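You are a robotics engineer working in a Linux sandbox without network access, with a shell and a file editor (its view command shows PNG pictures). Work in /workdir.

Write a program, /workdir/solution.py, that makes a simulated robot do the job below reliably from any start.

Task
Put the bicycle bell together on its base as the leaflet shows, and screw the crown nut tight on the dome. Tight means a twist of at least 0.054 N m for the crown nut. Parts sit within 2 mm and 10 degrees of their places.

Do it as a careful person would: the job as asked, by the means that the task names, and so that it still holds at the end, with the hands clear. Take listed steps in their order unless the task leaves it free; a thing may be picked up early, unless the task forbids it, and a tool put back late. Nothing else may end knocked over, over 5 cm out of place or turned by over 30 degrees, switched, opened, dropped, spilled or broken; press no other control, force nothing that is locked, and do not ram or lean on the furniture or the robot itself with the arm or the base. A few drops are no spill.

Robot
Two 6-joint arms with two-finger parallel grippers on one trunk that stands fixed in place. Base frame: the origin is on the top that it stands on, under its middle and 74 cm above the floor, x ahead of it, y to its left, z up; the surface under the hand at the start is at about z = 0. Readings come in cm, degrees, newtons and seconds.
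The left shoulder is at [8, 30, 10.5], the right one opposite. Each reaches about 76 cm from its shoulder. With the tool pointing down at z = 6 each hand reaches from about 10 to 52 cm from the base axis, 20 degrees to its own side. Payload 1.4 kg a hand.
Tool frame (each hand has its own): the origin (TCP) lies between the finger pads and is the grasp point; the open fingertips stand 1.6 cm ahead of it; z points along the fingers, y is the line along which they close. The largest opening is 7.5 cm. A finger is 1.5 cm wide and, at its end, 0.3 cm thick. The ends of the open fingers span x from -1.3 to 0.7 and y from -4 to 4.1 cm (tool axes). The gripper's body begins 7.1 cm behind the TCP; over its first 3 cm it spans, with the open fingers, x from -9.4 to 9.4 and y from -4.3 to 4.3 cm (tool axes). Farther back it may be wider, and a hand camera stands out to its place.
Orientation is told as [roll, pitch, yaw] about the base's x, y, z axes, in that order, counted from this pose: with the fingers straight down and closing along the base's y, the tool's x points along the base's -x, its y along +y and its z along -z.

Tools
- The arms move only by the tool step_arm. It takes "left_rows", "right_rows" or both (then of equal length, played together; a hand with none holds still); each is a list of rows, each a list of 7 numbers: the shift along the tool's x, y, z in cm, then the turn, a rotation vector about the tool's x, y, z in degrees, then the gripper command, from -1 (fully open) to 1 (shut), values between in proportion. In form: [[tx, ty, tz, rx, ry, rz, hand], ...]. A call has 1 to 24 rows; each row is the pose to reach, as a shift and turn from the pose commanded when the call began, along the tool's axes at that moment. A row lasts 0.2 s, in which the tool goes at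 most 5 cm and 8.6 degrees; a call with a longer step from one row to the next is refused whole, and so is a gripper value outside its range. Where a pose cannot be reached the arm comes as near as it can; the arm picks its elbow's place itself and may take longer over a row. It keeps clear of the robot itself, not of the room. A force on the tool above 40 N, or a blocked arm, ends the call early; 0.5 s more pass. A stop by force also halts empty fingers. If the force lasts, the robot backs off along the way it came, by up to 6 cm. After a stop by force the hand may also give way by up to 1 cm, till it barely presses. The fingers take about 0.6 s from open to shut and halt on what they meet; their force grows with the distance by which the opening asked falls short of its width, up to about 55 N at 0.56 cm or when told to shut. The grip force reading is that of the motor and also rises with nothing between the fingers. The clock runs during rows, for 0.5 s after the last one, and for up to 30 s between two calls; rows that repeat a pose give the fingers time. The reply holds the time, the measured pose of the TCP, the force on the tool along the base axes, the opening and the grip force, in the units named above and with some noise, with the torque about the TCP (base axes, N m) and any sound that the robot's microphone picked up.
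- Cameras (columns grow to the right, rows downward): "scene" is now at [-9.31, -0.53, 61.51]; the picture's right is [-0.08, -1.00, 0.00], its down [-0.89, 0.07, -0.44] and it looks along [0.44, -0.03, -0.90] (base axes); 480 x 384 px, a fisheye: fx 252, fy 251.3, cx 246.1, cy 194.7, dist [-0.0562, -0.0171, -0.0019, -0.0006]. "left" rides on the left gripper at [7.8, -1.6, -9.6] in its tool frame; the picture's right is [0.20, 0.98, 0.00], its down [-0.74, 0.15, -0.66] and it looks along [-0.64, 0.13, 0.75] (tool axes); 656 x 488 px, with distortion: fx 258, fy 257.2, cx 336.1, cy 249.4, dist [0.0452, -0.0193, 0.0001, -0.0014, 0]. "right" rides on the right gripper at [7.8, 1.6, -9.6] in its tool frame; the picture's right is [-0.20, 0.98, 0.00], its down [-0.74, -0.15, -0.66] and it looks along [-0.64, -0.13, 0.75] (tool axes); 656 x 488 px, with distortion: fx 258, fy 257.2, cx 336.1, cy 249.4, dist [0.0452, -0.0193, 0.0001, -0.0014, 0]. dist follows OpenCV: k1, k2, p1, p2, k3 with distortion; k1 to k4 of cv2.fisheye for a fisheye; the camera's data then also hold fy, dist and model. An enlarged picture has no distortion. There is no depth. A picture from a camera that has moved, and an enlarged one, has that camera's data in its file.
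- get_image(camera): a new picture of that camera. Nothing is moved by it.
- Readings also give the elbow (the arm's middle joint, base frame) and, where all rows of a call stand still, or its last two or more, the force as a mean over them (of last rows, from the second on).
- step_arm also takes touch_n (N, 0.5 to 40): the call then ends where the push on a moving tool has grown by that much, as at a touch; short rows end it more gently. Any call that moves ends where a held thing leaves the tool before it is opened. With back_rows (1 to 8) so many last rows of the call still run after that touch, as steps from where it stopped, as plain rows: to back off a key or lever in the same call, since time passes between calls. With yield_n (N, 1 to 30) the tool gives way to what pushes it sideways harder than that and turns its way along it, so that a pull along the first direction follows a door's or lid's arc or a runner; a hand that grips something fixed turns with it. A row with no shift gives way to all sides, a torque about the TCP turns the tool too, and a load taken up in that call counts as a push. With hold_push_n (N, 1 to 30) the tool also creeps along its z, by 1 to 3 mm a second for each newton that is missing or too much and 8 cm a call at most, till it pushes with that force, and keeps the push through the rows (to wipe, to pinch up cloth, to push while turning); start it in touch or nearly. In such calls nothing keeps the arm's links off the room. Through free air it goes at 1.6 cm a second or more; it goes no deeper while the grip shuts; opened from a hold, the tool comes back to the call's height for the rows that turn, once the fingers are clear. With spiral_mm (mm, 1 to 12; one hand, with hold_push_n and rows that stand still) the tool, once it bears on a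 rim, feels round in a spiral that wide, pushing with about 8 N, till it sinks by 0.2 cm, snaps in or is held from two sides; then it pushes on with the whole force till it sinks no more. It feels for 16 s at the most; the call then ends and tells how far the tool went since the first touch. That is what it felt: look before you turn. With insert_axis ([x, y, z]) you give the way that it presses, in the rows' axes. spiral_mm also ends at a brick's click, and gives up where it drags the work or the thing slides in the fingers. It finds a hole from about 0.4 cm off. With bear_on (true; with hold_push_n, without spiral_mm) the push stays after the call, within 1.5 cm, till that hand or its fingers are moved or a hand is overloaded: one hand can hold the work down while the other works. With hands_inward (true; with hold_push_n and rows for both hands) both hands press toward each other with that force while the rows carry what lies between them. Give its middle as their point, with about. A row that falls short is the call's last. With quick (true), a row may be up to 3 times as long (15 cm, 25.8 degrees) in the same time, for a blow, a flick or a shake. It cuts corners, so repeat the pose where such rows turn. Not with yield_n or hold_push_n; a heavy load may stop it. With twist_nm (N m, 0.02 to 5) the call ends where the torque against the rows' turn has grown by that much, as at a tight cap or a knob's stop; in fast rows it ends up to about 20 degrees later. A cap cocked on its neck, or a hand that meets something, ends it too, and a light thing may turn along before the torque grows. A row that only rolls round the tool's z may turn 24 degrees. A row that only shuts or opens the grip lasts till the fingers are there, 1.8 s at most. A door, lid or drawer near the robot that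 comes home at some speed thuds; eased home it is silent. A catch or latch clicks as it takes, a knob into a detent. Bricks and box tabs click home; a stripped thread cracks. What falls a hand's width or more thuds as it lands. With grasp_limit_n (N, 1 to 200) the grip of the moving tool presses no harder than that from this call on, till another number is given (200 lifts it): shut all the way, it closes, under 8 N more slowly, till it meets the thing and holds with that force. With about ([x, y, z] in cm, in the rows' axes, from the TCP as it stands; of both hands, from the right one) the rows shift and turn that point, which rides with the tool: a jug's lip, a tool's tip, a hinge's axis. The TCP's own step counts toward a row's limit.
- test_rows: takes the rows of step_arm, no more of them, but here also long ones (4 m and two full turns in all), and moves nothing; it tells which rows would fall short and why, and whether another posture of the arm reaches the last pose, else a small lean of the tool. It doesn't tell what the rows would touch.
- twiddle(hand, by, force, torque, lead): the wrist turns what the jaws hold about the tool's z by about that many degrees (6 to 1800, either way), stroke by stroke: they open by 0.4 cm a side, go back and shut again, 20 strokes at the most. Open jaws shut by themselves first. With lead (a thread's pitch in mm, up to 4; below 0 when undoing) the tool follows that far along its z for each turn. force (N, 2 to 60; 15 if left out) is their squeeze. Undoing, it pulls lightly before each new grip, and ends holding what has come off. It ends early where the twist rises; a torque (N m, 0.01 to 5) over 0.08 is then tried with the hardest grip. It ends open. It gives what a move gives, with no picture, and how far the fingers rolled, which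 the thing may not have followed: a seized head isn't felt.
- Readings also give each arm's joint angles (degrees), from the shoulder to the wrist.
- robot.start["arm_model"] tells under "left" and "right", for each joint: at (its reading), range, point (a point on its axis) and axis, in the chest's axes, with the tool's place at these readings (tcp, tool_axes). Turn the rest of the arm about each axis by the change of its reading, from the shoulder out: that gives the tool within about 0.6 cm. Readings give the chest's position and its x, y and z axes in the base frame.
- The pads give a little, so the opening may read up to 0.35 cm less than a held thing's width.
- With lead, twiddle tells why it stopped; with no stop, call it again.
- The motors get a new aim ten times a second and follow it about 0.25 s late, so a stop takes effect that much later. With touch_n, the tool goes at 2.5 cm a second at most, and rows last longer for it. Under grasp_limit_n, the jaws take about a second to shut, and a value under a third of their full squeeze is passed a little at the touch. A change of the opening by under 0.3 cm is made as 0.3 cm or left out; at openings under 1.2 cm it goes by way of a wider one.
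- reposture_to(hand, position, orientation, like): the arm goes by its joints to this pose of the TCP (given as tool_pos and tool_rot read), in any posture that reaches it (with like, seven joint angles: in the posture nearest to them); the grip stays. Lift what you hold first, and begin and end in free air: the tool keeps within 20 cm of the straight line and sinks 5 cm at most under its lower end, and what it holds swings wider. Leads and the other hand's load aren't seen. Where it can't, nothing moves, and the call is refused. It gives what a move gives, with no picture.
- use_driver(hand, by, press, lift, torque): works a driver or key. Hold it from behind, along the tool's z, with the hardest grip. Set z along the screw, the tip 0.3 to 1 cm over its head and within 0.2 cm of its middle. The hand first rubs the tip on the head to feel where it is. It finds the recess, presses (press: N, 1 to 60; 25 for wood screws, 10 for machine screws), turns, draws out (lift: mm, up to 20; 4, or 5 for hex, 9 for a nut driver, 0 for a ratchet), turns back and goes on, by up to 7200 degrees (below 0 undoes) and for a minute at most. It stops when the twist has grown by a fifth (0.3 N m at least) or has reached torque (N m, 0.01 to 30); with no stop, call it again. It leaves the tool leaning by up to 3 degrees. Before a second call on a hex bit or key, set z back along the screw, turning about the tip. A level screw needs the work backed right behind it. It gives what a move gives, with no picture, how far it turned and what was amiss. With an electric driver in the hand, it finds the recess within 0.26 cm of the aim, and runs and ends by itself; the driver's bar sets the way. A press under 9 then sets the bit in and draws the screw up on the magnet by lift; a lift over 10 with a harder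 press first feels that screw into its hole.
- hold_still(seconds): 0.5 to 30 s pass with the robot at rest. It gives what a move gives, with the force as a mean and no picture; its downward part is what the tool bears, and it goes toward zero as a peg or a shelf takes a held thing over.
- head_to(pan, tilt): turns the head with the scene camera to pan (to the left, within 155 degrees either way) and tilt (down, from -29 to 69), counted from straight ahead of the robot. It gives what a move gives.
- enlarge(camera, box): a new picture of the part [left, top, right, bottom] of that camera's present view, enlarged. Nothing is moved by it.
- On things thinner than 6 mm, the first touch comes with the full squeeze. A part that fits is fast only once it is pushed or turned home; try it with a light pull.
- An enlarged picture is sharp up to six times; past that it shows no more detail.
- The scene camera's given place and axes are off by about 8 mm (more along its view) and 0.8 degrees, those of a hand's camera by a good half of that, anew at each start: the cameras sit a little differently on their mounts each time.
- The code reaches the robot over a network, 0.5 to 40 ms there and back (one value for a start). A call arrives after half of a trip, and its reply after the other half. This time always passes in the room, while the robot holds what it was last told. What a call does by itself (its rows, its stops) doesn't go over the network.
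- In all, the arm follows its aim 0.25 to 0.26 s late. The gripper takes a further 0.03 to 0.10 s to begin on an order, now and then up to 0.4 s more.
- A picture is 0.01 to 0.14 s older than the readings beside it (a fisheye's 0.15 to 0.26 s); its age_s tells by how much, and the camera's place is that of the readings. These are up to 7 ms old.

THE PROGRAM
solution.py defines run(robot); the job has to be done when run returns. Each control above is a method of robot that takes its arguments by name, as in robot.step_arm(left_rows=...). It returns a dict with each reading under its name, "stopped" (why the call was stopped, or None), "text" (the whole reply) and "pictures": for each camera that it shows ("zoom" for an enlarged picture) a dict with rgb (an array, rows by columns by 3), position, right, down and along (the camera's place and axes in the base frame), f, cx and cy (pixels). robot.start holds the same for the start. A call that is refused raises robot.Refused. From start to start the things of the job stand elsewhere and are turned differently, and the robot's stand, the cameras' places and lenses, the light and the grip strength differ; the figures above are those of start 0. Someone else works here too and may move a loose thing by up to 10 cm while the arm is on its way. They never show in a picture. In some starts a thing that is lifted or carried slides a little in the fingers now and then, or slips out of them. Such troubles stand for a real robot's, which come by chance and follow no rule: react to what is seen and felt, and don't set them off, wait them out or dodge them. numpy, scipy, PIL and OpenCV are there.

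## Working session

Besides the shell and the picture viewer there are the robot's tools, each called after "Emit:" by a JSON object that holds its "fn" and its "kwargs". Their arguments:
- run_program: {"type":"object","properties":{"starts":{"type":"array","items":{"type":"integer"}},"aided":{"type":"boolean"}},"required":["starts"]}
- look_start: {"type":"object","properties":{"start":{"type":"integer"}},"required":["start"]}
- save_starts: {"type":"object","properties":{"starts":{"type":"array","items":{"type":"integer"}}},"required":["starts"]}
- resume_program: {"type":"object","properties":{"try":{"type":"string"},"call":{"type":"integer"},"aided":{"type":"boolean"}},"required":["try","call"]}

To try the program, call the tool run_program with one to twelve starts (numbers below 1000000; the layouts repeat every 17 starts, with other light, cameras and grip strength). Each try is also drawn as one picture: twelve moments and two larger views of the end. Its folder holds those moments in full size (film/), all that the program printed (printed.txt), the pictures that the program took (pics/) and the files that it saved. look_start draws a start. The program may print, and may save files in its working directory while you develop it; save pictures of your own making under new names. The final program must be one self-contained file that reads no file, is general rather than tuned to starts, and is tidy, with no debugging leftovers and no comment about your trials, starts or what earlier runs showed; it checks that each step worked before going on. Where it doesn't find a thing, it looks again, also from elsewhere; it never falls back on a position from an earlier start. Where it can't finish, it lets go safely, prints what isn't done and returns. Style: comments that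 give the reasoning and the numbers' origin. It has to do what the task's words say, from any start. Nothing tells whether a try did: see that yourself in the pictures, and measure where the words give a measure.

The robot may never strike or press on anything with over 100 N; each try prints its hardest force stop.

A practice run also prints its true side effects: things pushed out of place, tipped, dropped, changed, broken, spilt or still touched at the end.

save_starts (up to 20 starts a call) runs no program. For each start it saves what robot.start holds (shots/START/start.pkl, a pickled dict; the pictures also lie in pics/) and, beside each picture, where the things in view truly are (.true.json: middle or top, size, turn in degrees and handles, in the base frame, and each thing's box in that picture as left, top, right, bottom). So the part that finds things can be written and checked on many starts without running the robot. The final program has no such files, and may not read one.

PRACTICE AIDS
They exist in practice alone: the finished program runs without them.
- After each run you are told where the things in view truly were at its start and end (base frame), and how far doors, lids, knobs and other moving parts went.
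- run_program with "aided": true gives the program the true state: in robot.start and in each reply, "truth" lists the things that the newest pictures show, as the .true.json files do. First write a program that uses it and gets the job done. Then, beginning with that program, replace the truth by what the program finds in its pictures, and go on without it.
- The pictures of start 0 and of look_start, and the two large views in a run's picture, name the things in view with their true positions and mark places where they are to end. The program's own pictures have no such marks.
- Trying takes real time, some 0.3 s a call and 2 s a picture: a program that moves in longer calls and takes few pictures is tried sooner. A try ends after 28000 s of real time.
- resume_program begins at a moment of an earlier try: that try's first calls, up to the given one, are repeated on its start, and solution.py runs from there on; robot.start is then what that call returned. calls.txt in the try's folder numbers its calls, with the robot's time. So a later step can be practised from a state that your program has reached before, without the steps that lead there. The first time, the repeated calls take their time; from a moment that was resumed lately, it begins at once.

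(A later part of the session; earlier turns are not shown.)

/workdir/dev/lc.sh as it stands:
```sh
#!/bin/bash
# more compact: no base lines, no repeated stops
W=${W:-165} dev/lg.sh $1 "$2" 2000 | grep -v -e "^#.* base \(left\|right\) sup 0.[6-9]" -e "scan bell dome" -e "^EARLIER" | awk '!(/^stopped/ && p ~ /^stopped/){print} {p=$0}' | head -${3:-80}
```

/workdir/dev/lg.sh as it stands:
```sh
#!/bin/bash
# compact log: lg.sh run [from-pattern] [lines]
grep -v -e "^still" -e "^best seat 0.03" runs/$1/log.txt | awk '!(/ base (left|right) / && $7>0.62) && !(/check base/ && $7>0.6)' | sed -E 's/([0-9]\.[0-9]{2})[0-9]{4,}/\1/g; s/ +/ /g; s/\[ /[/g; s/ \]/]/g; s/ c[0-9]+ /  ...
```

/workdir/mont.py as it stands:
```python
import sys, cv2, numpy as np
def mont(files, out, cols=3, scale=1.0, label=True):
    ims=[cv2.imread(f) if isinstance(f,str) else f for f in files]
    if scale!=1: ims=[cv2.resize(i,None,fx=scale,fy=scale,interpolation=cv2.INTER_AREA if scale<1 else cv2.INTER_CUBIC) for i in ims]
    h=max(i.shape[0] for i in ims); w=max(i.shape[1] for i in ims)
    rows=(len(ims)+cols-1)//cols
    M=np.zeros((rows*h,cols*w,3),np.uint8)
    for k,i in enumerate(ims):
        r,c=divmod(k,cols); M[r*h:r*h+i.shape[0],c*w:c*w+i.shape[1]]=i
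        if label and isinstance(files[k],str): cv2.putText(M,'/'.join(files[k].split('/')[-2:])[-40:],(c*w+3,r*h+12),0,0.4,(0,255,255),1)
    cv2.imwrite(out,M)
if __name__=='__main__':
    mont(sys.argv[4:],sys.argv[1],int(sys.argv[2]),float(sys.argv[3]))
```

Emit:
{"fn": "run_program", "kwargs": {"starts": [196,200,192,198]}}

```text
start 196: the program ran to its end; ended at 1563 s after 1257 calls; force stops 0; side effects: none; picture: runs/029_start196/film.png
truly, at the start (base frame, cm): thumb lever middle [33.7, 6.5, 2.2], turned -90.0 degrees; lever spring middle [38.8, 7.7, 0.3], turned 74.0 degrees; rotor arm middle [20.7, -10.2, 1.9], turned -64.0 degrees; bell dome middle [29.2, -17.8, 2.0], turned 12.0 degrees; crown nut middle [36.3, -29.8, 0.5], turned -20.0 degrees; bell leaflet middle [52.8, -11.4, 13.3], turned -87.0 degrees; bell base middle [28.0, -7.0, 5.7], turned -90.0 degrees; bell board middle [28.0, -7.0, 1.0], turned -90.0 degrees; inner tube box middle [39.0, 70.0, -4.8], turned -97.0 degrees
truly, at the end (base frame, cm): thumb lever middle [25.9, -7.0, 7.6], turned -91.0 degrees; lever spring middle [28.1, -5.8, 7.7], turned 9.0 degrees; bell dome middle [28.0, -7.0, 8.6], turned 153.0 degrees; crown nut middle [28.0, -7.0, 10.2], turned 152.0 degrees; bell base middle [28.0, -7.0, 5.6], turned -90.0 degrees; bell board middle [28.0, -7.0, 1.0], turned -90.0 degrees; inner tube box middle [39.0, 70.0, -4.8], turned -97.0 degrees; bell leaflet middle [52.8, -11.4, 13.3], turned -87.0 degrees
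At the bell dome: the right hand stopped short (stopped in row 8 (right hand): the held thing left the tool; the commanded pose is now the measured one).
At the crown nut: the fingers don't get around the crown nut.
At the crown nut: the fingers don't get around the crown nut.
At the crown nut: the fingers don't get around the crown nut.
The crown nut is tight: the wrist felt 0.09 N m.
The bell is put together.

start 200: the program ran to its end; ended at 1356 s after 1066 calls; force stops 0; side effects: none; picture: runs/029_start200/film.png
truly, at the start (base frame, cm): thumb lever middle [38.7, 11.5, 2.2], turned -90.0 degrees; lever spring middle [31.8, 17.2, 0.3], turned 1.0 degrees; rotor arm middle [20.2, -1.7, 1.0], turned 3.0 degrees; bell dome middle [32.9, -13.0, 2.0], turned 65.0 degrees; crown nut middle [44.0, 8.2, 0.7], turned 91.0 degrees; bell leaflet middle [58.1, -8.0, 13.3], turned -88.0 degrees; bell base middle [33.0, -2.0, 5.7], turned -90.0 degrees; bell board middle [33.0, -2.0, 1.0], turned -90.0 degrees
truly, at the end (base frame, cm): thumb lever middle [30.9, -1.8, 7.6], turned -90.0 degrees; lever spring middle [33.0, -0.6, 7.7], turned 11.0 degrees; bell dome middle [33.0, -1.8, 8.6], turned -159.0 degrees; crown nut middle [33.0, -1.8, 10.2], turned -132.0 degrees; bell base middle [33.0, -1.8, 5.6], turned -91.0 degrees; bell board middle [33.0, -1.9, 1.0], turned -90.0 degrees; inner tube box middle [44.0, 75.0, -4.8], turned -97.0 degrees
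The crown nut is tight: the wrist felt 0.10 N m.
The bell is put together.

start 192: the program ran to its end; ended at 579 s after 342 calls; force stops 0; side effects: none; picture: runs/029_start192/film.png
truly, at the start (base frame, cm): rotor arm middle [22.0, -7.1, 1.0], turned -135.0 degrees; bell dome middle [31.0, -31.9, 1.1], turned 55.0 degrees; crown nut middle [36.1, 8.6, 0.5], turned -165.0 degrees; bell base middle [33.0, -12.0, 5.7], turned -90.0 degrees; bell board middle [33.0, -12.0, 1.0], turned -90.0 degrees; bell leaflet middle [58.8, -5.1, 13.3], turned -95.0 degrees; inner tube box middle [44.0, 65.0, -4.8], turned -97.0 degrees
truly, at the end (base frame, cm): thumb lever middle [39.4, 5.7, 1.0], turned -2.0 degrees; rotor arm middle [22.0, -7.1, 1.0], turned -135.0 degrees; striker ring middle [26.8, -20.5, 1.9], turned -90.0 degrees; striker ring middle [26.8, -25.5, 1.9], turned -90.0 degrees; bell dome middle [31.0, -31.9, 1.1], turned 55.0 degrees; crown nut middle [36.1, 8.6, 0.5], turned -165.0 degrees; bell base middle [33.0, -12.0, 5.7], turned -90.0 degrees; bell board middle [33.0, -12.0, 1.0], turned -90.0 degrees; inner tube box middle [44.0, 65.0, -4.8], turned -97.0 degrees; inner tube box middle [44.0, 74.5, -4.8], turned -90.0 degrees
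At the thumb lever: the right hand stopped short (stopped in row 4 (right hand): the held thing left the tool; the commanded pose is now the measured one).
At the thumb lever: the thumb lever isn't where it was seen.
At the thumb lever: no hand can take the thumb lever as it lies.
At the thumb lever: no hand can take the thumb lever as it lies.
At the thumb lever: no hand can take the thumb lever as it lies.
At the thumb lever: no hand can take the thumb lever as it lies.
At the thumb lever: no hand can take the thumb lever as it lies.
At the thumb lever: no hand can take the thumb lever as it lies.
At the thumb lever: no hand can take the thumb lever as it lies.
At the thumb lever: no hand can take the thumb lever as it lies.
Not done, as the thumb lever can't be put in. Not in place: thumb lever, lever spring, double gear, keeper link, rotor arm, first striker ring, second striker ring, bell dome, crown nut.

start 198: the program ran to its end; ended at 2098 s after 1202 calls; force stops 0; side effects: none; picture: runs/029_start198/film.png
truly, at the start (base frame, cm): thumb lever middle [38.7, 16.5, 2.2], turned -90.0 degrees; lever spring middle [36.8, -14.9, 0.8], turned 104.0 degrees; double gear middle [32.0, 16.5, 1.8], turned -90.0 degrees; rotor arm middle [19.2, 5.6, 1.0], turned -121.0 degrees; bell dome middle [38.5, -8.5, 2.0], turned -90.0 degrees; crown nut middle [32.2, 24.9, 0.5], turned 154.0 degrees; bell base middle [33.0, 3.0, 5.7], turned -90.0 degrees; bell board middle [33.0, 3.0, 1.0], turned -90.0 degrees; bell leaflet middle [58.4, -0.1, 13.3], turned -79.0 degrees
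truly, at the end (base frame, cm): thumb lever middle [31.0, 3.0, 7.6], turned -91.0 degrees; double gear middle [33.4, 1.7, 7.4], turned 169.0 degrees; bell dome middle [33.1, 3.1, 8.6], turned -89.0 degrees; crown nut middle [33.1, 3.1, 10.2], turned -143.0 degrees; bell base middle [33.1, 3.1, 5.6], turned -90.0 degrees; bell board middle [33.0, 3.0, 1.0], turned -90.0 degrees
At the crown nut: the left hand stopped short (out of reach).
The crown nut is tight: the wrist felt 0.07 N m.
The bell is put together.
```

```bash
cd /workdir; dev/lc.sh runs/029_start192 "PLAN" 70
```

```text
grep: runs/runs/029_start192/log.txt: No such file or directory
```

View /workdir/runs/029_start192/film.png

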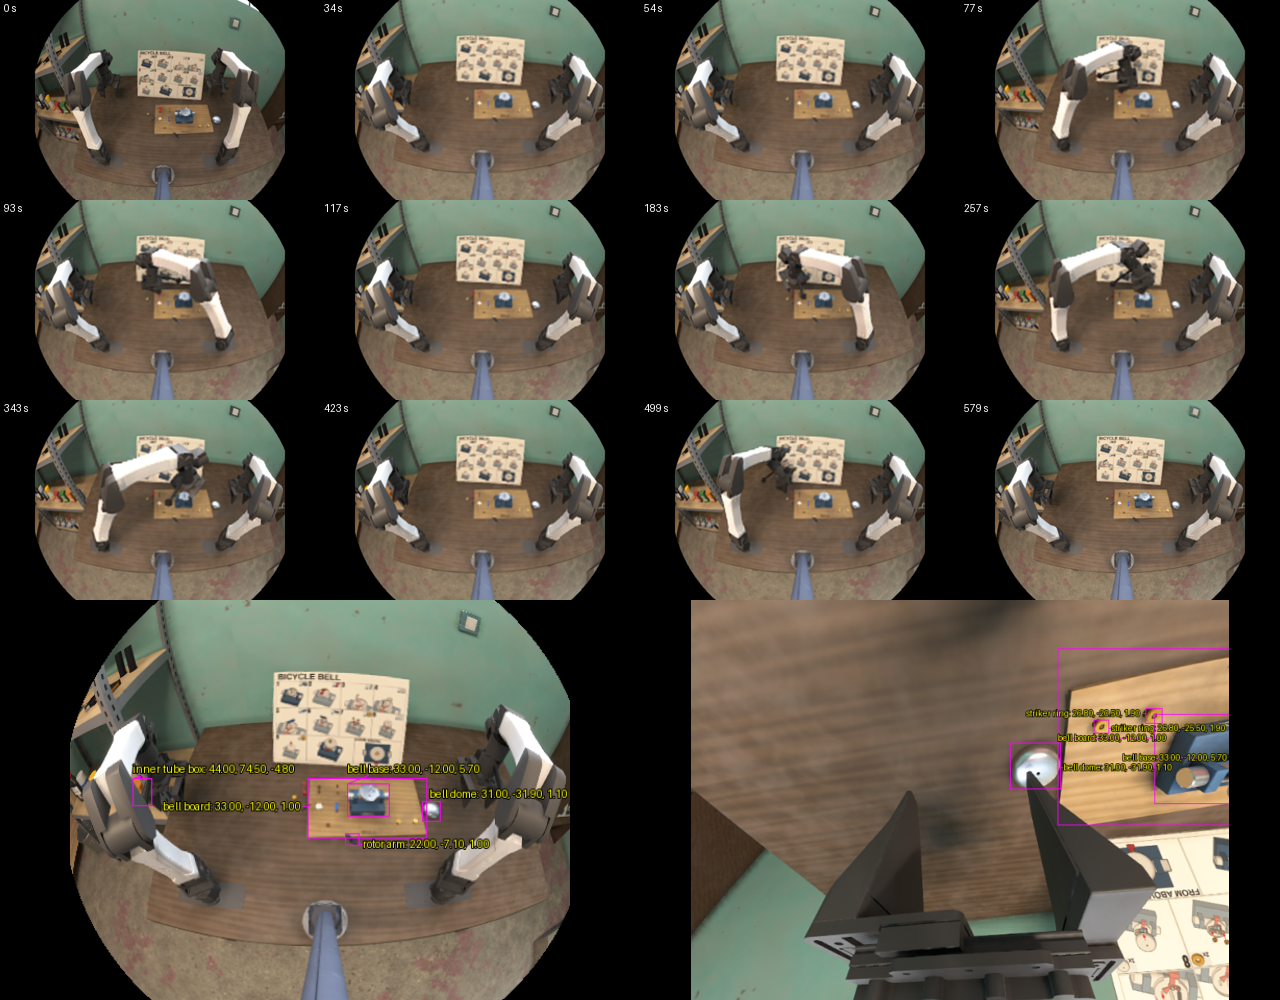

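```bash
cd /workdir; dev/lc.sh 029_start192 "PLAN" 60; for s in 196 200 192 198; do echo $s $(ls runs/029_start$s/pics | grep -c png) $(stat -c %y runs/029_start$s/log.txt); done
```

```text
PLAN thumb lever right m3.51 sl0.0 pl1.40 as0.00 [39.6 1.89 1.72] t0 [-0. -5. 91.] [0. -5. 91.] [-2.65 0.03 0.32]
#27 t93 orient right sup 0.81 n 129 [-0.21 0.14 0.04 1.14 -0.12 0.22]
#28 t93 part thumb lever sup 0.79 n 259 [-0. 0.03 0.17 -0.03 -0.03 0.13]
 slide [0.04 0.11 -0.16]
#29 t95 orient right sup 0.92 n 264 [0.01 -0. 0.07 -0.88 -0.32 -0.2]
#30 t95 part thumb lever sup 0.78 n 261 [-0.06 -0.03 -0.08 0.01 -0. 0.04]
 slide [0.02 0.05 -0.06]
 miss [-0.15 -0.08 -1.07] False 0.0
#31 t97 orient right sup 0.75 n 292 [-0.28 0.1 -0.08 0.73 0.07 0.34]
#32 t97 part thumb lever sup 0.75 n 244 [0.11 -0.02 0.08 -0.04 0.01 0.1]
 slide [0.04 0.1 -0.12]
 miss [-0.05 0.08 -0.01] False 0.0
grasped 0.81 0.91 [-0.09 0.17 -0.02 0.85 0.39 0.66]
stopped ['time_s: 102.9', "right joints allow a turn about the tool's z of: [160.0, -70.0]", 'stopped in row 4 (right hand): the held thing left the tool; the comman
TROUBLE thumb lever the right hand stopped short (stopped in row 4 (right hand): the held thing left the tool; the commanded pose is now the measured one)
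#34 t110 scan thumb lever 0.60 sup 0.58 n 285 [6.79 16.32 -4. -66.71 -65.04 -70.49]
#35 t122 orient right sup 0.97 n 116 [-0. 0.03 0.03 0.02 -0.1 0.12]
#36 t122 inspect thumb lever -0.01 t0 sup 0.35 n 124 [0.83 0.6 -0.72 -0.01 -0. 70.73]
#37 t160 orient right sup 0.89 n 180 [0.24 -0.06 0.09 -0.12 0.14 -0.19]
#38 t160 inspect thumb lever 0.37 t69 sup 0.49 n 257 [0.96 -0.21 1.44 -68.95 -4.12 -4.84]
#39 t185 orient right sup 0.97 n 237 [0.18 -0.07 0.05 0.25 -0.09 0.29]
#40 t185 inspect thumb lever 0.45 t77 sup 0.65 n 252 [-2.8 -0.32 0.94 -19.34 101.27 127.66]
#41 t204 orient right sup 0.84 n 264 [0.02 -0.04 -0. -0.26 0.05 -0.16]
#42 t204 inspect thumb lever 0.05 t123 sup 0.52 n 283 [-1.51 2.21 1.83 33.41 -144.97 77.99]
#43 t236 orient left sup 0.90 n 292 [-0.07 -0.08 -0.07 -0.14 0.37 -0.29]
#44 t236 inspect thumb lever 0.08 t93 sup 0.73 n 148 [0.58 -1.9 0.33 -41.87 -87.56 51.6]
#45 t267 orient right sup 0.88 n 282 [0.03 0.03 0.08 -0.54 -0.42 -0.15]
#46 t267 inspect thumb lever 0.10 t91 sup 0.65 n 258 [3.3 0.35 4.08 -71.73 -68.78 71.35]
#47 t291 orient right sup 0.93 n 291 [0.03 0.19 0.06 -0.12 0.01 -0.01]
#48 t291 inspect thumb lever 0.17 t84 sup 0.96 n 147 [-3.15 1.58 1.01 -60.56 -67.61 68.33]
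#49 t322 orient left sup 0.72 n 293 [0.08 0.06 0.01 -0. 0.3 0.04]
#50 t322 inspect thumb lever 0.03 t134 sup 0.62 n 131 [2.04 0.73 0.46 90.8 -106.73 -38.49]
#51 t355 orient right sup 0.91 n 237 [-0.11 0.04 0.03 -0.29 -0.02 0.06]
#52 t355 inspect thumb lever 0.01 t0 sup 0.53 n 50 [-2.53 2.14 0.62 0. 0. 64.8]
#53 t382 orient left sup 0.80 n 348 [0.12 -0.02 -0.07 0.03 0.18 -0.11]
#54 t390 orient left sup 0.77 n 191 [0.01 -0.04 -0.12 0.01 0.15 -0.22]
#55 t390 inspect thumb lever 0.67 t147 sup 0.59 n 259 [0.88 0. 1.15 146.97 -18.34 -11.54]
PLAN thumb lever left m-13.81 sl0.0 pl0.55 as-0.07 [40.26 5.57 1.08] t147 [-32. -4. -10.] TURN [-2.61 0.07 0.7]
#56 t405 orient left sup 0.83 n 294 [0.19 0.04 0.14 0.09 0.29 0.02]
#57 t405 part thumb lever sup 0.69 n 146 [0.05 -0.04 -0.02 -0.41 -0.59 0.2]
 slide [-0.02 0.01 0.03]
#58 t408 orient left sup 0.83 n 278 [0.03 0.01 0.02 0.12 0.16 -0.14]
#59 t408 part thumb lever sup 0.59 n 207 [-0.07 0. -0.04 0.48 -0.25 -0.19]
 slide [0.02 -0.01 -0.03]
 miss [-0.08 0.04 -0.93] False 0.15
#60 t414 orient left sup 0.81 n 266 [-0.06 -0.08 0.07 0.05 0.06 -0.21]
#61 t414 part thumb lever sup 0.32 n 216 [-0.06 -0.12 -0.01 0.29 -0.11 -0.63]
 slide [-0.03 0.02 0.03]
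TROUBLE thumb lever the thumb lever isn't where it was seen
#63 t419 scan thumb lever 1.02 sup 0.78 n 256 [4.75 18.08 -3.9 71.88 -75.76 71.41]
#64 t427 orient left sup 0.85 n 257 [0.01 0.02 -0.03 0.05 -0.07 -0.03]
#65 t427 inspect thumb lever 0.86 t90 sup 0.70 n 244 [2.35 0.63 1.38 89.68 -8.78 8.64]
TROUBLE thumb lever no hand can take the thumb lever as it lies
#67 t442 orient left sup 0.97 n 240 [0. -0. -0. -0. -0.03 0.02]
#68 t442 inspect thumb lever 0.86 t90 sup 0.73 n 255 [0.74 0.54 1.24 90.09 -8.5 6.97]
TROUBLE thumb lever no hand can take the thumb lever as it lies
#70 t458 orient left sup 0.81 n 266 [0.09 -0.02 -0.07 -0.01 0.18 -0.17]
#71 t458 inspect thumb lever 1.45 t90 sup 0.77 n 255 [0.78 0.53 1.29 89.57 -9.16 8.28]
TROUBLE thumb lever no hand can take the thumb lever as it lies
#73 t478 orient left sup 0.80 n 305 [-0.04 -0.08 -0.14 -0.28 -0.22 0.13]
196 577 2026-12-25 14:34:25.388640178 +0000
200 467 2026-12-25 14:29:17.832867417 +0000
192 203 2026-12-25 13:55:11.655235793 +0000
198 544 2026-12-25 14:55:24.243388166 +0000
```

```bash
cd /workdir; r=runs/029_start192; python3 mont.py /tmp/m.png 3 0.7 $r/n036_0.jpg $r/n038_0.jpg $r/n040_0.jpg $r/n042_0.jpg $r/n055_0.jpg $r/n059_0.jpg $r/n061_0.jpg $r/n065_0.jpg $r/n071_0.jpg
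```

```text
(no output)
```

View /tmp/m.png

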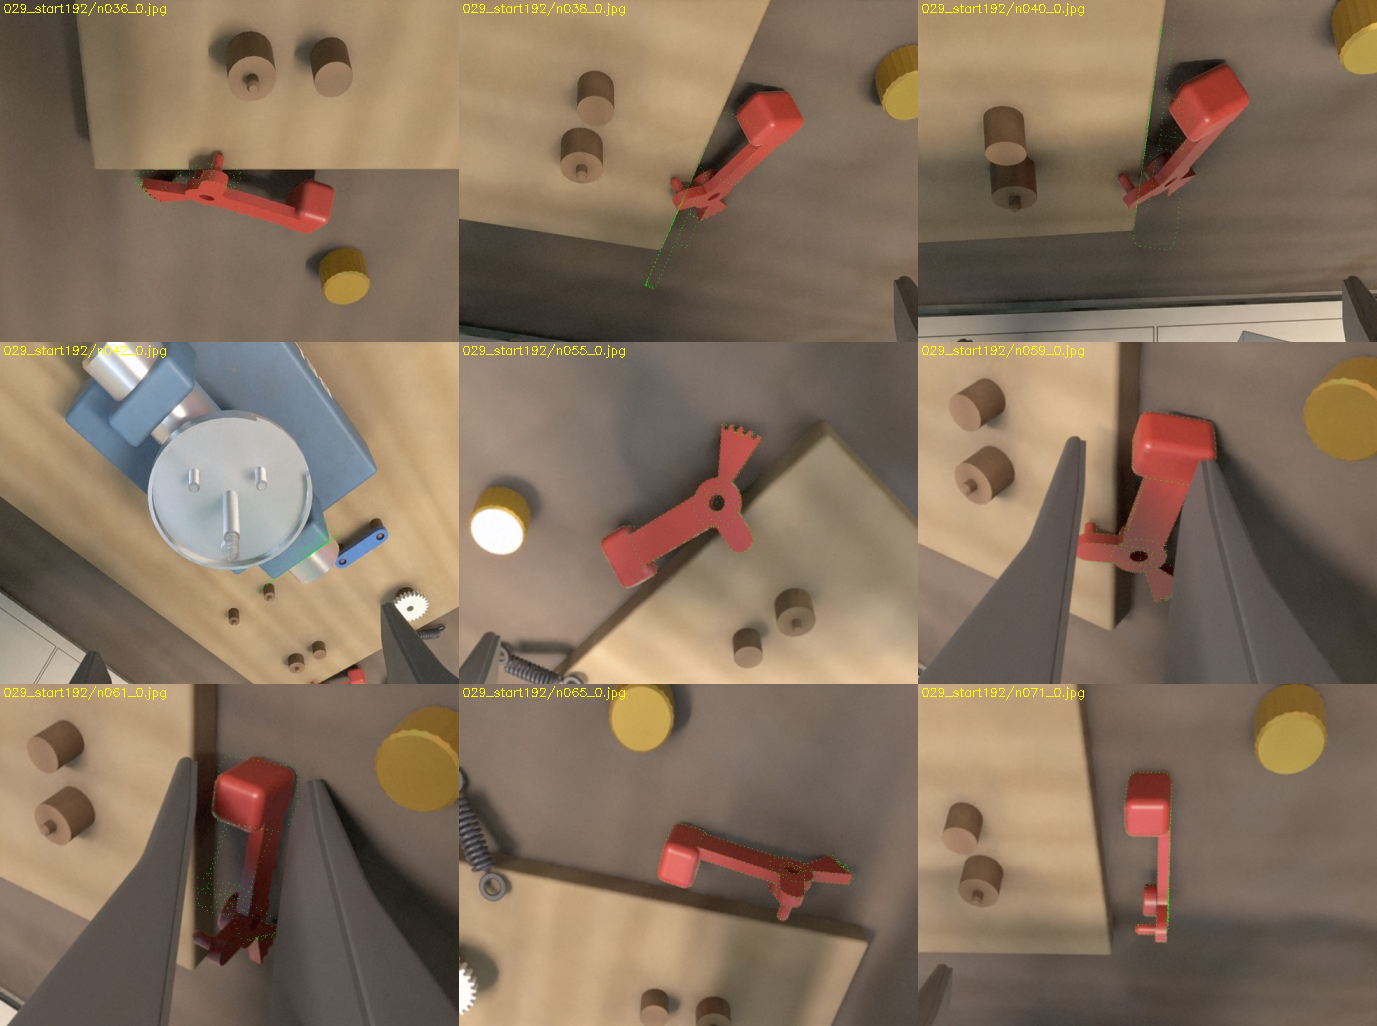

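```bash
cd /workdir; for s in 196 200 198; do echo "== $s"; grep -E "PLAN|TROUBLE|inspect|lay down|FINAL|grasped|twist |twiddled|rival" runs/029_start$s/log.txt | cut -c1-150; done
```

```text
== 196
#27 t73 c33 inspect thumb lever 1.25 t0 sup 0.80 n 273 [ 0.81 -0.01  0.07 -0.01 -0.01 -0.14]
PLAN thumb lever right m3.51 sl0.0 pl1.40 as0.00 [34.63  6.44  1.73] t0 [-0. -5. 90.] [ 0. -5. 90.] [-2.65  0.03  0.32]
grasped 0.8 0.91 [-0.06  0.07 -0.    0.19  0.18  0.02]
FINAL thumb lever [ 0.02  0.01 -0.   -0.17 -0.13 -0.09] 0.8005931491402004
#61 t136 c58 inspect lever spring 0.74 t0 sup 0.70 n 341 [ 0.6   0.15 -0.52  0.01 -0.01 73.99]
PLAN lever spring left m-0.04 sl0.0 pl0.55 as-0.07 [38.91  7.62  0.01] t0 [ 0.  5. 74.] TURN [ 0.88 -0.07  0.12]
grasped 0.52 0.58 [ 0.13  0.02 -0.15  0.32 -0.33  0.  ]
lay down lever spring [28.89 16.02  2.  ] 0.0
#70 t201 c73 inspect lever spring 0.99 t0 sup 0.82 n 368 [ 0.33 -0.21 -0.07  0.01  0.02 -0.27]
PLAN lever spring left m2.07 sl0.0 pl1.40 as0.00 [28.36 15.9   0.01] t0 [-6.  5. -0.] [-6.  5.  9.] [ 0.59 -0.01  0.18]
grasped 0.52 0.58 [-0.12  0.01 -0.1   0.2  -0.06 -0.13]
FINAL lever spring [ 0.02 -0.04  0.02  0.11  0.08 -0.07] 0.8313398387958708
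#104 t292 c95 inspect double gear 2.66 t0 sup 0.85 n 298 [ 0.   -0.06  0.03 -0.01  0.    6.84]
PLAN double gear right m3.64 sl0.0 pl1.40 as0.00 [27.11  6.45  1.51] t0 [  0.   0. 118.] [ 0.  0. 97.] [0.   0.   0.25]
grasped 1.68 1.8 [-0.03 -0.01  0.01  0.31  0.19 -0.02]
FINAL double gear [-0.    0.01  0.02 -0.08  0.01  0.  ] 0.7875325846287163
#134 t371 c114 inspect keeper link 2.04 t0 sup 0.97 n 375 [ 0.    0.02 -0.01 -0.01  0.01 -0.17]
PLAN keeper link right m3.46 sl0.0 pl1.40 as0.00 [27.07  1.53  1.7 ] t0 [ 0.  0. 90.] [ 0.  0. 49.] [0.   0.   0.04]
grasped 2.78 2.88 [ 0.01  0.05 -0.09  0.09  0.16  0.31]
FINAL keeper link [-0.    0.02  0.01 -0.26  0.03 -0.04] 0.9478359085097929
#172 t449 c139 inspect rotor arm 2.03 t0 sup 0.90 n 375 [ -0.03  -0.04   0.1   -0.04  -0.03 115.78]
PLAN rotor arm right m3.30 sl0.0 pl1.05 as0.00 [ 20.74 -10.19   0.93] t0 [ -0.  -5. 116.] [ 0. -5. 90.] [0.01 0.   1.  ]
grasped 1.04 1.11 [ 0.01 -0.03 -0.01  0.07  0.24  0.17]
FINAL rotor arm [-0.01  0.    0.04 -0.57  0.01 -0.31] 0.8524332485237659
#226 t544 c161 inspect first striker ring 1.47 t0 sup 0.81 n 364 [-0.   -0.06  0.1   0.01  0.   10.87]
#227 t544 c173 rival crown nut 0.88 t180 sup 0.64 n 375 [   0.12    0.52   -0.58 -179.33  -15.51    0.  ]
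PLAN first striker ring right m3.71 sl0.0 pl1.05 as0.00 [ 21.81 -20.52   1.71] t0 [ 0.  0. 11.] [ 0.  0. 90.] [ 0.    0.   -0.04]
grasped 1.2 1.3 [ 0.15  0.05 -0.03 -0.05  0.29 -0.11]
FINAL first striker ring [ 0.09  0.03 -0.02  0.33  2.53 -0.  ] 0.7999470580844995
#265 t654 c214 inspect second striker ring 1.57 t0 sup 0.84 n 364 [-0.05 -0.07  0.12  0.    0.   11.29]
#266 t654 c223 rival crown nut 1.00 t180 sup 0.67 n 375 [   0.07    0.52   -0.58 -179.3   -15.81    0.01]
PLAN second striker ring right m3.71 sl0.0 pl1.17 as0.00 [ 21.81 -15.51   1.71] t0 [  0.  -0. 116.] [ 0.  0. 90.] [ 0.    0.   -0.04]
grasped 1.2 1.3 [-0.1  -0.09 -0.03  0.33  0.17 -0.32]
FINAL second striker ring [-0.08 -0.01  0.04 -0.03  0.02  0.  ] 0.8155021794062518
#308 t767 c279 inspect bell dome 1.26 t0 sup 0.80 n 375 [ 0.17 -0.15  0.02 -0.04  0.02  5.23]
PLAN bell dome right m3.79 sl0.0 pl0.93 as0.00 [ 29.22 -17.85   0.92] t0 [-0.  0. 20.] [  0.   0. 120.] [0.   0.   0.17]
grasped 5.68 5.8 [ 0.01 -0.03 -0.05  0.09  0.1   0.22]
TROUBLE bell dome the right hand stopped short (stopped in row 8 (right hand): the held thing left the tool; the commanded pose is now the measured on
lay down bell dome [20.01 18.    1.91] 8.537736462515939e-07
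#320 t845 c297 inspect bell dome 1.21 t0 sup 0.77 n 353 [ 1.36  0.46 -0.16  0.02 -0.08 -2.95]
PLAN bell dome right m3.81 sl0.0 pl1.40 as0.00 [ 30.08 -16.68   0.93] t0 [  0.  -0. -18.] [  0.   0. 120.] [0.   0.   0.17]
grasped 5.7 5.8 [ 0.07 -0.11 -0.02  0.07  0.04  0.26]
FINAL bell dome [ 0.06 -0.07 -0.01 -2.07 -1.16  0.  ] 0.7839566665067569
#377 t940 c319 inspect crown nut 1.11 t0 sup 0.75 n 375 [ 0.16 -0.12  0.03  0.02 -0.03 15.57]
PLAN crown nut right m3.72 sl0.0 pl1.40 as0.00 [ 36.41 -29.88   0.01] t0 [-0. -0. 46.] [  0.   0. 105.] [0.   0.   0.17]
grasped 1.32 1.42 [ 0.04 -0.07  0.04 -0.2  -0.33  0.04]
twiddled fingers rolled: 520.0; strokes: 4; stopped: the grip shut on nothing height 0.36793355010323125 -68.29443495125473 0.0
TROUBLE crown nut the fingers don't get around the crown nut
#427 t1076 c345 inspect crown nut 1.08 t0 sup 0.73 n 375 [ 0.87  0.23 -0.12 -0.05 -0.07  7.22]
PLAN crown nut right m3.60 sl0.0 pl1.40 as0.00 [28.07 -7.02 10.08] t0 [ -0.  -0. 127.] [  0.   0. 105.] [0.   0.   0.17]
grasped 1.3 1.42 [ 0.05  0.01 -0.1  -0.09 -0.12  0.05]
twiddled fingers rolled: 720.0; strokes: 5 height 0.2352689666001595 93.70913897112301 2.16
twiddled fingers rolled: 360.0; strokes: 3; stopped: the grip shut on nothing height 0.16135819180903255 -70.43328576716716 0.0
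TROUBLE crown nut the fingers don't get around the crown nut
#476 t1260 c377 inspect crown nut 1.01 t0 sup 0.73 n 375 [-0.03 -0.05  0.08  0.09 -0.02 10.19]
PLAN crown nut right m3.59 sl0.0 pl1.40 as0.00 [28.06 -6.99  9.89] t0 [ -0.  -0. -20.] [  0.   0. 105.] [0.   0.   0.17]
grasped 1.32 1.42 [-0.   -0.03  0.05 -0.04  0.23  0.14]
twiddled fingers rolled: 390.0; strokes: 3; stopped: the grip shut on nothing height 0.08523852801444498 -74.12724466731207 0.0
TROUBLE crown nut the fingers don't get around the crown nut
#515 t1382 c413 inspect crown nut 0.80 t0 sup 0.66 n 347 [ 0.71  0.17  0.46  0.07 -0.07  6.26]
PLAN crown nut right m3.58 sl0.0 pl1.40 as0.00 [28.05 -7.02  9.81] t0 [-0. -0. 96.] [  0.   0. 105.] [0.   0.   0.17]
grasped 1.32 1.42 [ 0.01  0.    0.01  0.08 -0.23 -0.02]
twiddled fingers rolled: 459.0; strokes: 5; stopped: the twist at the wrist rose to the torque asked for height 0.00700121431220424 -1.954285787842777
twist 38 0.051359509619357466 0.005705678672620701 3.3874959076214997
twist 38 0.019226916808430194 0.005705678672620701 9.038042197738449
twist 38 0.03439875195362389 0.005705678672620701 14.283226009170718
twist 38 0.0901306987472627 0.005705678672620701 19.061230542453202
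FINAL crown nut [ 0.03  0.03  0.02 -0.11  0.72  0.  ] 0.7672875350504161
== 200
#27 t72 c31 inspect thumb lever 1.20 t0 sup 0.78 n 277 [ 0.8   0.05  0.07 -0.01 -0.    0.04]
PLAN thumb lever left m3.37 sl0.0 pl1.40 as0.00 [39.58 11.48  1.73] t0 [-0. -5.  0.] [ 0. -5.  0.] [-2.61  0.    0.12]
grasped 1.34 1.4 [-0.11 -0.05  0.04  0.09  0.3  -0.58]
FINAL thumb lever [-0.    0.02  0.   -0.    0.07  0.05] 0.7650594911214054
#58 t133 c53 inspect lever spring 0.82 t0 sup 0.73 n 369 [ 0.   -0.    0.12  0.    0.02  0.75]
PLAN lever spring left m2.30 sl0.0 pl1.40 as0.00 [31.86 17.17  0.02] t0 [0. 0. 1.] [0. 0. 9.] [0.9  0.   0.18]
grasped 0.51 0.58 [ 0.08 -0.03  0.01 -0.01  0.17  0.03]
FINAL lever spring [-0.03 -0.    0.02  0.17 -0.51 -0.17] 0.8135241811047166
#90 t212 c72 inspect double gear 2.98 t0 sup 0.90 n 302 [-0.03 -0.06  0.04  0.    0.01  7.04]
PLAN double gear left m3.38 sl0.0 pl1.40 as0.00 [32.06 11.45  1.51] t0 [  0. -10. -21.] [  0. -10. -69.] [0.03 0.   0.25]
grasped 1.69 1.8 [-0.02 -0.04  0.03  0.13 -0.21 -0.15]
FINAL double gear [ 0.01  0.02  0.01  0.09  0.2  -0.  ] 0.7761781207821584
#120 t300 c109 inspect keeper link 2.05 t0 sup 0.98 n 375 [-0.02 -0.07  0.01  0.    0.    0.  ]
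PLAN keeper link right m3.02 sl0.0 pl1.40 as0.00 [32.04  6.48  1.73] t0 [ 0. -5. 90.] [-0. -5. 49.] [0.   0.23 0.04]
grasped 2.79 2.88 [-0.03 -0.   -0.01 -0.27 -0.13 -0.03]
FINAL keeper link [-0.03 -0.01  0.01  0.03 -0.06 -0.52] 0.9131509079973568
#158 t384 c124 inspect thumb lever 1.06 t0 sup 0.83 n 184 [  0.74  -0.06   0.09  -0.03  -0.01 -10.74]
PLAN thumb lever right m3.51 sl0.0 pl1.40 as0.00 [31.74 -2.02  7.1 ] t0 [ 0. -5. 79.] [-0. -5. 90.] [-2.65  0.03  0.32]
grasped 0.79 0.91 [-0.03 -0.04 -0.03 -0.33 -0.12 -0.14]
FINAL thumb lever [ 0.02 -0.01 -0.   -0.13  0.    0.41] 0.8314515804761529
#186 t445 c151 inspect rotor arm 2.03 t0 sup 0.91 n 375 [-0.02 -0.04  0.06  0.05  0.    3.18]
PLAN rotor arm left m3.18 sl0.0 pl1.40 as0.00 [20.21 -1.69  0.02] t0 [  0. -15.   3.] [  0. -15. -90.] [0.08 0.   0.86]
grasped 1.01 1.11 [-0.01 -0.06 -0.01 -0.3  -0.23 -0.25]
FINAL rotor arm [-0.02 -0.01  0.04  0.32  0.   -0.04] 0.8170188904153264
#230 t544 c173 inspect first striker ring 1.53 t0 sup 0.82 n 366 [-0.06 -0.07  0.12 -0.01  0.01  0.31]
#231 t544 c189 rival crown nut 0.95 t180 sup 0.66 n 375 [   0.37    0.27   -0.59 -180.      0.68    0.02]
PLAN first striker ring left m3.43 sl0.0 pl1.40 as0.00 [ 26.82 -10.55   1.78] t0 [ -0. -10.   0.] [  0. -10. -90.] [ 0.04  0.   -0.04]
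grasped 1.21 1.3 [-0.18  0.03 -0.04 -0.07 -0.07 -0.01]
FINAL first striker ring [-0.12 -0.02 -0.02 -0.04 -2.43  0.  ] 0.8278941052053823
#263 t669 c238 inspect second striker ring 1.32 t0 sup 0.76 n 366 [-0.09 -0.02  0.2   0.    0.   10.45]
#264 t669 c248 rival crown nut 0.80 t180 sup 0.61 n 375 [   0.11    0.47   -0.46 -179.99   -1.12   -0.  ]
PLAN second striker ring right m3.52 sl0.0 pl1.05 as0.00 [ 26.85 -15.52   1.7 ] t0 [  0.  -5. -35.] [ 0. -5. 90.] [ 0.02  0.   -0.04]
grasped 1.21 1.3 [ 0.06  0.03 -0.08  0.15 -0.2   0.03]
FINAL second striker ring [-0.04 -0.02  0.03  0.1  -0.   -0.  ] 0.8425061188721483
#295 t774 c299 inspect bell dome 1.09 t0 sup 0.78 n 375 [ 0.14 -0.06  0.03 -0.06  0.03 -1.04]
PLAN bell dome right m3.66 sl0.0 pl1.40 as0.00 [ 32.94 -13.03   0.94] t0 [-0.  0. -1.] [  0.   0. 120.] [0.   0.   0.17]
grasped 5.67 5.8 [-0.21 -0.44  0.05 -1.    0.53  0.16]
FINAL bell dome [ 0.06  0.07  0.    2.34 -1.32  0.  ] 0.7918771042160181
#349 t866 c323 inspect crown nut 1.30 t90 sup 0.74 n 375 [ -0.52  -0.17   0.83 -81.35  60.57 -81.73]
PLAN crown nut left m-5.73 sl0.0 pl1.40 as0.00 [43.54  8.23  0.72] t90 [ -2. -15.   0.] TURN [0.37 0.   0.65]
grasped 1.33 1.42 [-0.05 -0.09 -0.02  0.1   0.2  -0.15]
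lay down crown nut [16.17  0.98  4.15] 47.9812569568239
#359 t923 c334 inspect crown nut 1.25 t0 sup 0.78 n 375 [-0.03 -0.06 -0.06 -0.05  0.01  4.63]
PLAN crown nut right m3.44 sl0.0 pl1.40 as0.00 [16.1   0.98  0.01] t0 [-0.  0. 80.] [  0.   0. 120.] [0.   0.   0.17]
grasped 1.33 1.42 [ 0.03  0.02  0.05  0.06 -0.19 -0.11]
twiddled fingers rolled: 720.0; strokes: 6 height 0.34594105603543035 -71.18090907843641 2.22
twiddled fingers rolled: 720.0; strokes: 5 height 0.20058079711106913 94.3443928126491 2.22
twiddled fingers rolled: 720.0; strokes: 5 height 0.06439513508128414 92.65895151162549 2.21
twiddled fingers rolled: 283.0; strokes: 4; stopped: the twist at the wrist rose to the torque asked for height -0.07345179123746348 -32.9214192585305
twist 38 0.0482676742247362 0.013355494247725651 -27.85868531812681
twist 38 0.007753075274509663 0.013355494247725651 -22.263870135487473
twist 38 0.024412399442777694 0.013355494247725651 -16.69841983418285
twist 38 0.05292771898111644 0.013355494247725651 -11.728544761907152
twist 38 0.04931972955118573 0.013355494247725651 -6.0323046434953005
twist 38 -0.008621417631900724 0.013355494247725651 -0.38981577812656726
twist 38 0.024347058449755214 0.013355494247725651 4.669095083208398
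twist 38 0.03436125716028038 0.013355494247725651 10.037394386385621
twist 38 0.03247283470730637 0.013355494247725651 15.384503844272338
twist 38 -0.003866470597210278 0.013355494247725651 21.14859823443252
twist 38 0.051634054484152175 0.004005614869715987 26.69718366289556
twist 38 0.09570438369400949 0.004005614869715987 32.08055391501916
FINAL crown nut [-0.01 -0.01 -0.01  0.08 -1.13  0.  ] 0.7453599540329668
== 198
#28 t74 c33 inspect thumb lever 1.15 t0 sup 0.77 n 270 [ 0.91  0.06  0.06 -0.   -0.01  0.65]
PLAN thumb lever left m3.46 sl0.0 pl1.40 as0.00 [39.51 16.96  1.71] t0 [-0. -0.  1.] [0. 0. 1.] [-2.65  0.    0.12]
grasped 1.3 1.4 [-0.09  0.01 -0.02 -0.12  0.08 -0.05]
FINAL thumb lever [-0.01 -0.01 -0.   -0.21  0.18 -0.04] 0.7604771953922869
#63 t138 c58 inspect lever spring 0.07 t140 sup 0.59 n 331 [  0.2    0.97   0.52 137.66  23.61   1.69]
#65 t178 c90 inspect lever spring 0.01 t128 sup 0.74 n 248 [  -1.5    -0.27    0.07   -7.07 -158.92  -78.03]
#67 t204 c106 inspect lever spring -0.01 t0 sup 0.00 n 334 [ 0.41  1.    0.64  0.   -0.   20.05]
#69 t234 c128 inspect lever spring 0.01 t108 sup 0.56 n 340 [ 1.46 -0.57  0.62 79.73 84.6  58.34]
#71 t262 c148 inspect lever spring 0.00 t34 sup 0.51 n 286 [ -1.62   0.51  -0.1   -2.3  -49.11 161.46]
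#73 t290 c167 inspect lever spring 0.01 t5 sup 0.44 n 267 [-1.47  0.61  0.22  4.27 -2.83 92.29]
#75 t320 c184 inspect lever spring 0.04 t104 sup 0.56 n 270 [ 2.93  1.17 -0.16 79.05 80.17 62.58]
#77 t348 c196 inspect lever spring 0.09 t98 sup 0.95 n 137 [ -2.82  -0.09  -0.05  77.53 -73.22 -66.03]
#79 t364 c204 inspect lever spring 0.09 t112 sup 0.66 n 326 [ -0.48  -0.45   2.44 110.4   18.52   2.77]
#81 t381 c210 inspect lever spring -0.01 t104 sup 0.12 n 336 [ -1.67  -0.67  -0.91  52.48 110.2   86.01]
#83 t396 c220 inspect lever spring 0.04 t0 sup 0.50 n 168 [-1.2  -0.08 -0.54 -0.    0.    0.98]
#85 t415 c228 inspect lever spring 0.08 t38 sup 0.61 n 279 [-3.23  0.25 -0.59 27.69 31.7  81.94]
#87 t426 c241 inspect lever spring 0.03 t25 sup 0.58 n 72 [ -2.25  -1.5    0.68   1.73  32.8  141.95]
#90 t454 c270 inspect lever spring 0.08 t114 sup 0.64 n 303 [ -0.9   -1.45   0.5   76.29 121.83  91.74]
#92 t481 c286 inspect lever spring 0.00 t33 sup 0.43 n 248 [  0.7    0.92  -1.3  -19.44  31.33  87.41]
#97 t551 c334 inspect lever spring 0.54 t18 sup 0.66 n 281 [  0.31   1.42   0.5   14.92 -14.38 102.35]
#99 t580 c354 inspect lever spring 0.39 t162 sup 0.58 n 355 [   0.13   -0.14    1.1   141.95 -106.43  -28.62]
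#105 t673 c409 inspect lever spring 0.39 t21 sup 0.60 n 226 [ -1.58   1.42  -0.36   7.91 -22.15 101.69]
#107 t695 c430 inspect lever spring 0.64 t24 sup 0.65 n 373 [  0.06  -0.02   0.39  18.28 -21.04 100.51]
PLAN lever spring right m1.91 sl0.0 pl1.40 as0.00 [ 37.1  -14.37   0.58] t24 [ -7.  -1. -79.] [-11. -25.  10.] [ 0.07 -0.03  0.14]
grasped 0.52 0.58 [ 0.09  0.03 -0.06  0.07  0.26 -0.32]
FINAL lever spring [ 0.06  0.01  0.02  0.95  0.04 -0.05] 0.7645401553138396
#140 t791 c454 inspect double gear 2.36 t0 sup 0.81 n 293 [ 0.06 -0.02  0.08 -0.01  0.    7.54]
PLAN double gear left m3.43 sl0.0 pl1.40 as0.00 [31.99 16.87  1.51] t0 [-0. -5. 35.] [  0.  -5. -69.] [0.02 0.   0.25]
grasped 1.68 1.8 [-0.02 -0.04  0.04  0.36  0.15  0.01]
FINAL double gear [ 0.    0.03  0.02  0.32  0.04 -0.  ] 0.7379018353526371
#171 t885 c494 inspect keeper link 1.88 t0 sup 0.95 n 375 [ 0.08 -0.03  0.05 -0.05  0.    0.6 ]
PLAN keeper link right m2.48 sl0.0 pl1.40 as0.00 [32.02 11.88  1.73] t0 [  0. -10.  91.] [  0. -10.  50.] [0.   0.02 0.04]
grasped 2.78 2.88 [-0.05 -0.04 -0.   -0.05  0.11  0.17]
FINAL keeper link [-0.02  0.02  0.01 -0.4  -0.14 -0.05] 0.9036596785263801
#217 t999 c522 inspect rotor arm 1.79 t0 sup 0.87 n 371 [ 0.04  0.04  0.11 -0.04 -0.03 60.17]
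PLAN rotor arm left m3.23 sl0.0 pl1.40 as0.00 [19.28  5.81  0.01] t0 [   0.  -10. -120.] [  0. -10. -89.] [0.05 0.   0.85]
grasped 1.04 1.11 [-0.03  0.03 -0.04 -0.02  0.52  0.22]
FINAL rotor arm [-0.01  0.02  0.04  0.22  0.01 -0.18] 0.803580226195757
#271 t1096 c537 inspect first striker ring 1.55 t0 sup 0.82 n 366 [ 0.02  0.03  0.11 -0.01  0.    0.55]
#272 t1096 c544 rival crown nut 1.03 t180 sup 0.68 n 375 [   0.15   -0.56   -0.56 -179.99   -0.85    0.01]
PLAN first striker ring left m3.51 sl0.0 pl1.05 as0.00 [27.01 -5.19  1.71] t0 [-0. -5.  1.] [  0.  -5. -90.] [ 0.02  0.   -0.04]
grasped 1.22 1.3 [-0.02  0.01  0.02 -0.1  -0.05  0.03]
FINAL first striker ring [-0.07 -0.05 -0.02 -0.06 -2.42  0.  ] 0.8219904590453979
#309 t1212 c593 inspect second striker ring 1.36 t0 sup 0.77 n 364 [-0.    0.02  0.06 -0.    0.01  0.49]
#310 t1212 c606 rival crown nut 0.88 t180 sup 0.63 n 375 [  0.13   0.64  -0.69 179.66  10.94  -0.02]
PLAN second striker ring right m3.29 sl0.0 pl1.40 as0.00 [ 27.04 -10.18   1.76] t0 [  0. -10.  30.] [  0. -10.  91.] [ 0.04  0.   -0.04]
grasped 1.19 1.3 [-0.04  0.1  -0.03 -0.05  0.37 -0.05]
FINAL second striker ring [-0.03 -0.04  0.04  0.08 -0.16  0.  ] 0.811260929788111
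#354 t1332 c659 inspect bell dome 1.03 t0 sup 0.72 n 375 [ 0.38  0.25 -0.03 -0.06  0.03  2.97]
PLAN bell dome right m3.38 sl0.0 pl1.40 as0.00 [38.73 -8.04  0.93] t0 [ -0. -10.  63.] [  0. -10.  61.] [0.07 0.   0.18]
grasped 5.71 5.8 [ 0.07  0.02  0.06 -0.11 -0.11  0.22]
FINAL bell dome [-0.03  0.06  0.    1.8   1.15  0.  ] 0.7523787366906405
#404 t1403 c678 inspect crown nut 1.14 t0 sup 0.75 n 375 [ 0.11  0.01  0.08 -0.07 -0.03  2.88]
PLAN crown nut left m3.42 sl0.0 pl1.40 as0.00 [32.1  25.34  0.02] t0 [  0.  -0. -72.] [   0.    0. -119.] [0.   0.   0.17]
grasped 1.33 1.42 [-0.04 -0.02 -0.02 -0.14 -0.03 -0.07]
twiddled fingers rolled: 360.0; strokes: 8 height 0.3995777554256108 -88.31245487939455 2.2
twiddled fingers rolled: 430.0; strokes: 7 height 0.32589069842229 -95.43779312421668 2.2
twiddled fingers rolled: 435.0; strokes: 8 height 0.21250500005477058 5.645053203988582 2.2
TROUBLE crown nut the left hand stopped short (out of reach)
#459 t1690 c707 inspect crown nut 1.10 t0 sup 0.76 n 375 [-0.03  0.05  0.    0.07 -0.   -0.4 ]
PLAN crown nut left m2.89 sl0.0 pl1.40 as0.00 [33.11  3.41  9.96] t0 [-0.  0. 45.] [   0.    0. -119.] [0.   0.   0.17]
grasped 1.3 1.42 [-0.06 -0.01  0.04 -0.31 -0.07  0.01]
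twiddled fingers rolled: 400.0; strokes: 9 height 0.16135089945566072 46.55754991676339 4.18
twiddled fingers rolled: 330.0; strokes: 7 height 0.10439576532058936 48.20108220586421 2.17
twiddled fingers rolled: 332.0; strokes: 8 height 0.017608443417028496 48.67437877106282 2.23
twiddled fingers rolled: 179.0; strokes: 5; stopped: the twist at the wrist rose to the torque asked for height 0.023817773186610935 93.50316858555958
twist 38 0.07209599900923899 0.01618490486452932 87.30910208446782
FINAL crown nut [-0.02  0.04  0.03 -0.11 -0.65  0.  ] 0.7331805328754993
```

```bash
cd /workdir; for f in runs/0*/log.txt; do t=$(grep "^twist " $f | awk '{printf "%.0f ", $3*1000}'); [ -n "$t" ] && echo "$(basename $(dirname $f)): $t"; done; grep -h SOUND runs/*/log.txt | sort | uniq -c | sort -rn | head; grep -il "crack" runs/*/printed.txt runs/*/log.txt | head; ls; ls dev
```

```text
020_start119: 66 76 
020_start120: 45 31 13 47 82 
020_start121: 85 
020_start122: 28 34 27 29 25 23 1 20 -1 18 14 101 
020_start125: 53 6 -13 63 78 
020_start132: 32 86 
026_start136: 80 
026_start137: 63 17 49 68 23 26 114 
026_start141: 79 
026_start143: 74 
026_start144: 86 
026_start147: 136 
026_start151: 20 40 40 50 37 47 37 35 43 34 7 9 7 5 -6 6 57 22 -13 48 113 
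026_start152: 76 
028_start180: 42 38 24 15 30 35 -7 -2 -6 12 46 43 34 65 26 77 
028_start190: 12 32 36 20 29 24 33 23 22 47 15 -2 5 26 12 23 117 
029_start196: 51 19 34 90 
029_start198: 72 
029_start200: 48 8 24 53 49 -9 24 34 32 -4 52 96 
__pycache__
dev
fk
fk_0.txt
fk_10.txt
fk_11.txt
fk_13.txt
fk_14.txt
fk_16.txt
fk_4.txt
fk_8.txt
mont.py
pics
runs
shots
solution.py
src
start0
v.png
a4.py
a7.pkl
a7.py
a7b.py
a7c.py
a7d.py
all020.pkl
base2.pkl
baseT.pkl
build.sh
c_base.py
c_base2.py
c_dome.py
c_finger.py
c_finger2.py
c_more.py
c_parts.py
c_pegs.py
calib.py
calib2.py
e1.py
e2.py
e3.py
e4.py
e5.py
ed.py
env.py
f1.py
f2.py
f3.py
f4.py
f5.py
fake.py
far.pkl
finger.pkl
finger2.pkl
g1.py
g2.py
g3.py
g4.py
g5.py
g6.py
h1.py
h2.py
h3.py
h4.py
h5.py
h6.py
h7.py
h8.py
i1.py
i2.py
i3.py
i4.py
j1.py
j2.py
kin.py
lc.sh
lg.sh
lib0.py
old_vision.py
s1.py
s2.py
s3.py
s4.py
sc_b.pkl
sol013.py
springref.pkl
springs.pkl
src_013
src_020
src_026
src_028
src_029
src_before_job
t1.py
t1b.py
t2.py
t3.py
tools.py
trail.py
trail2.py
x0.py
x1.py
x2.py
x3.py
x4.py
x5.py
x6.py
x7.py
```

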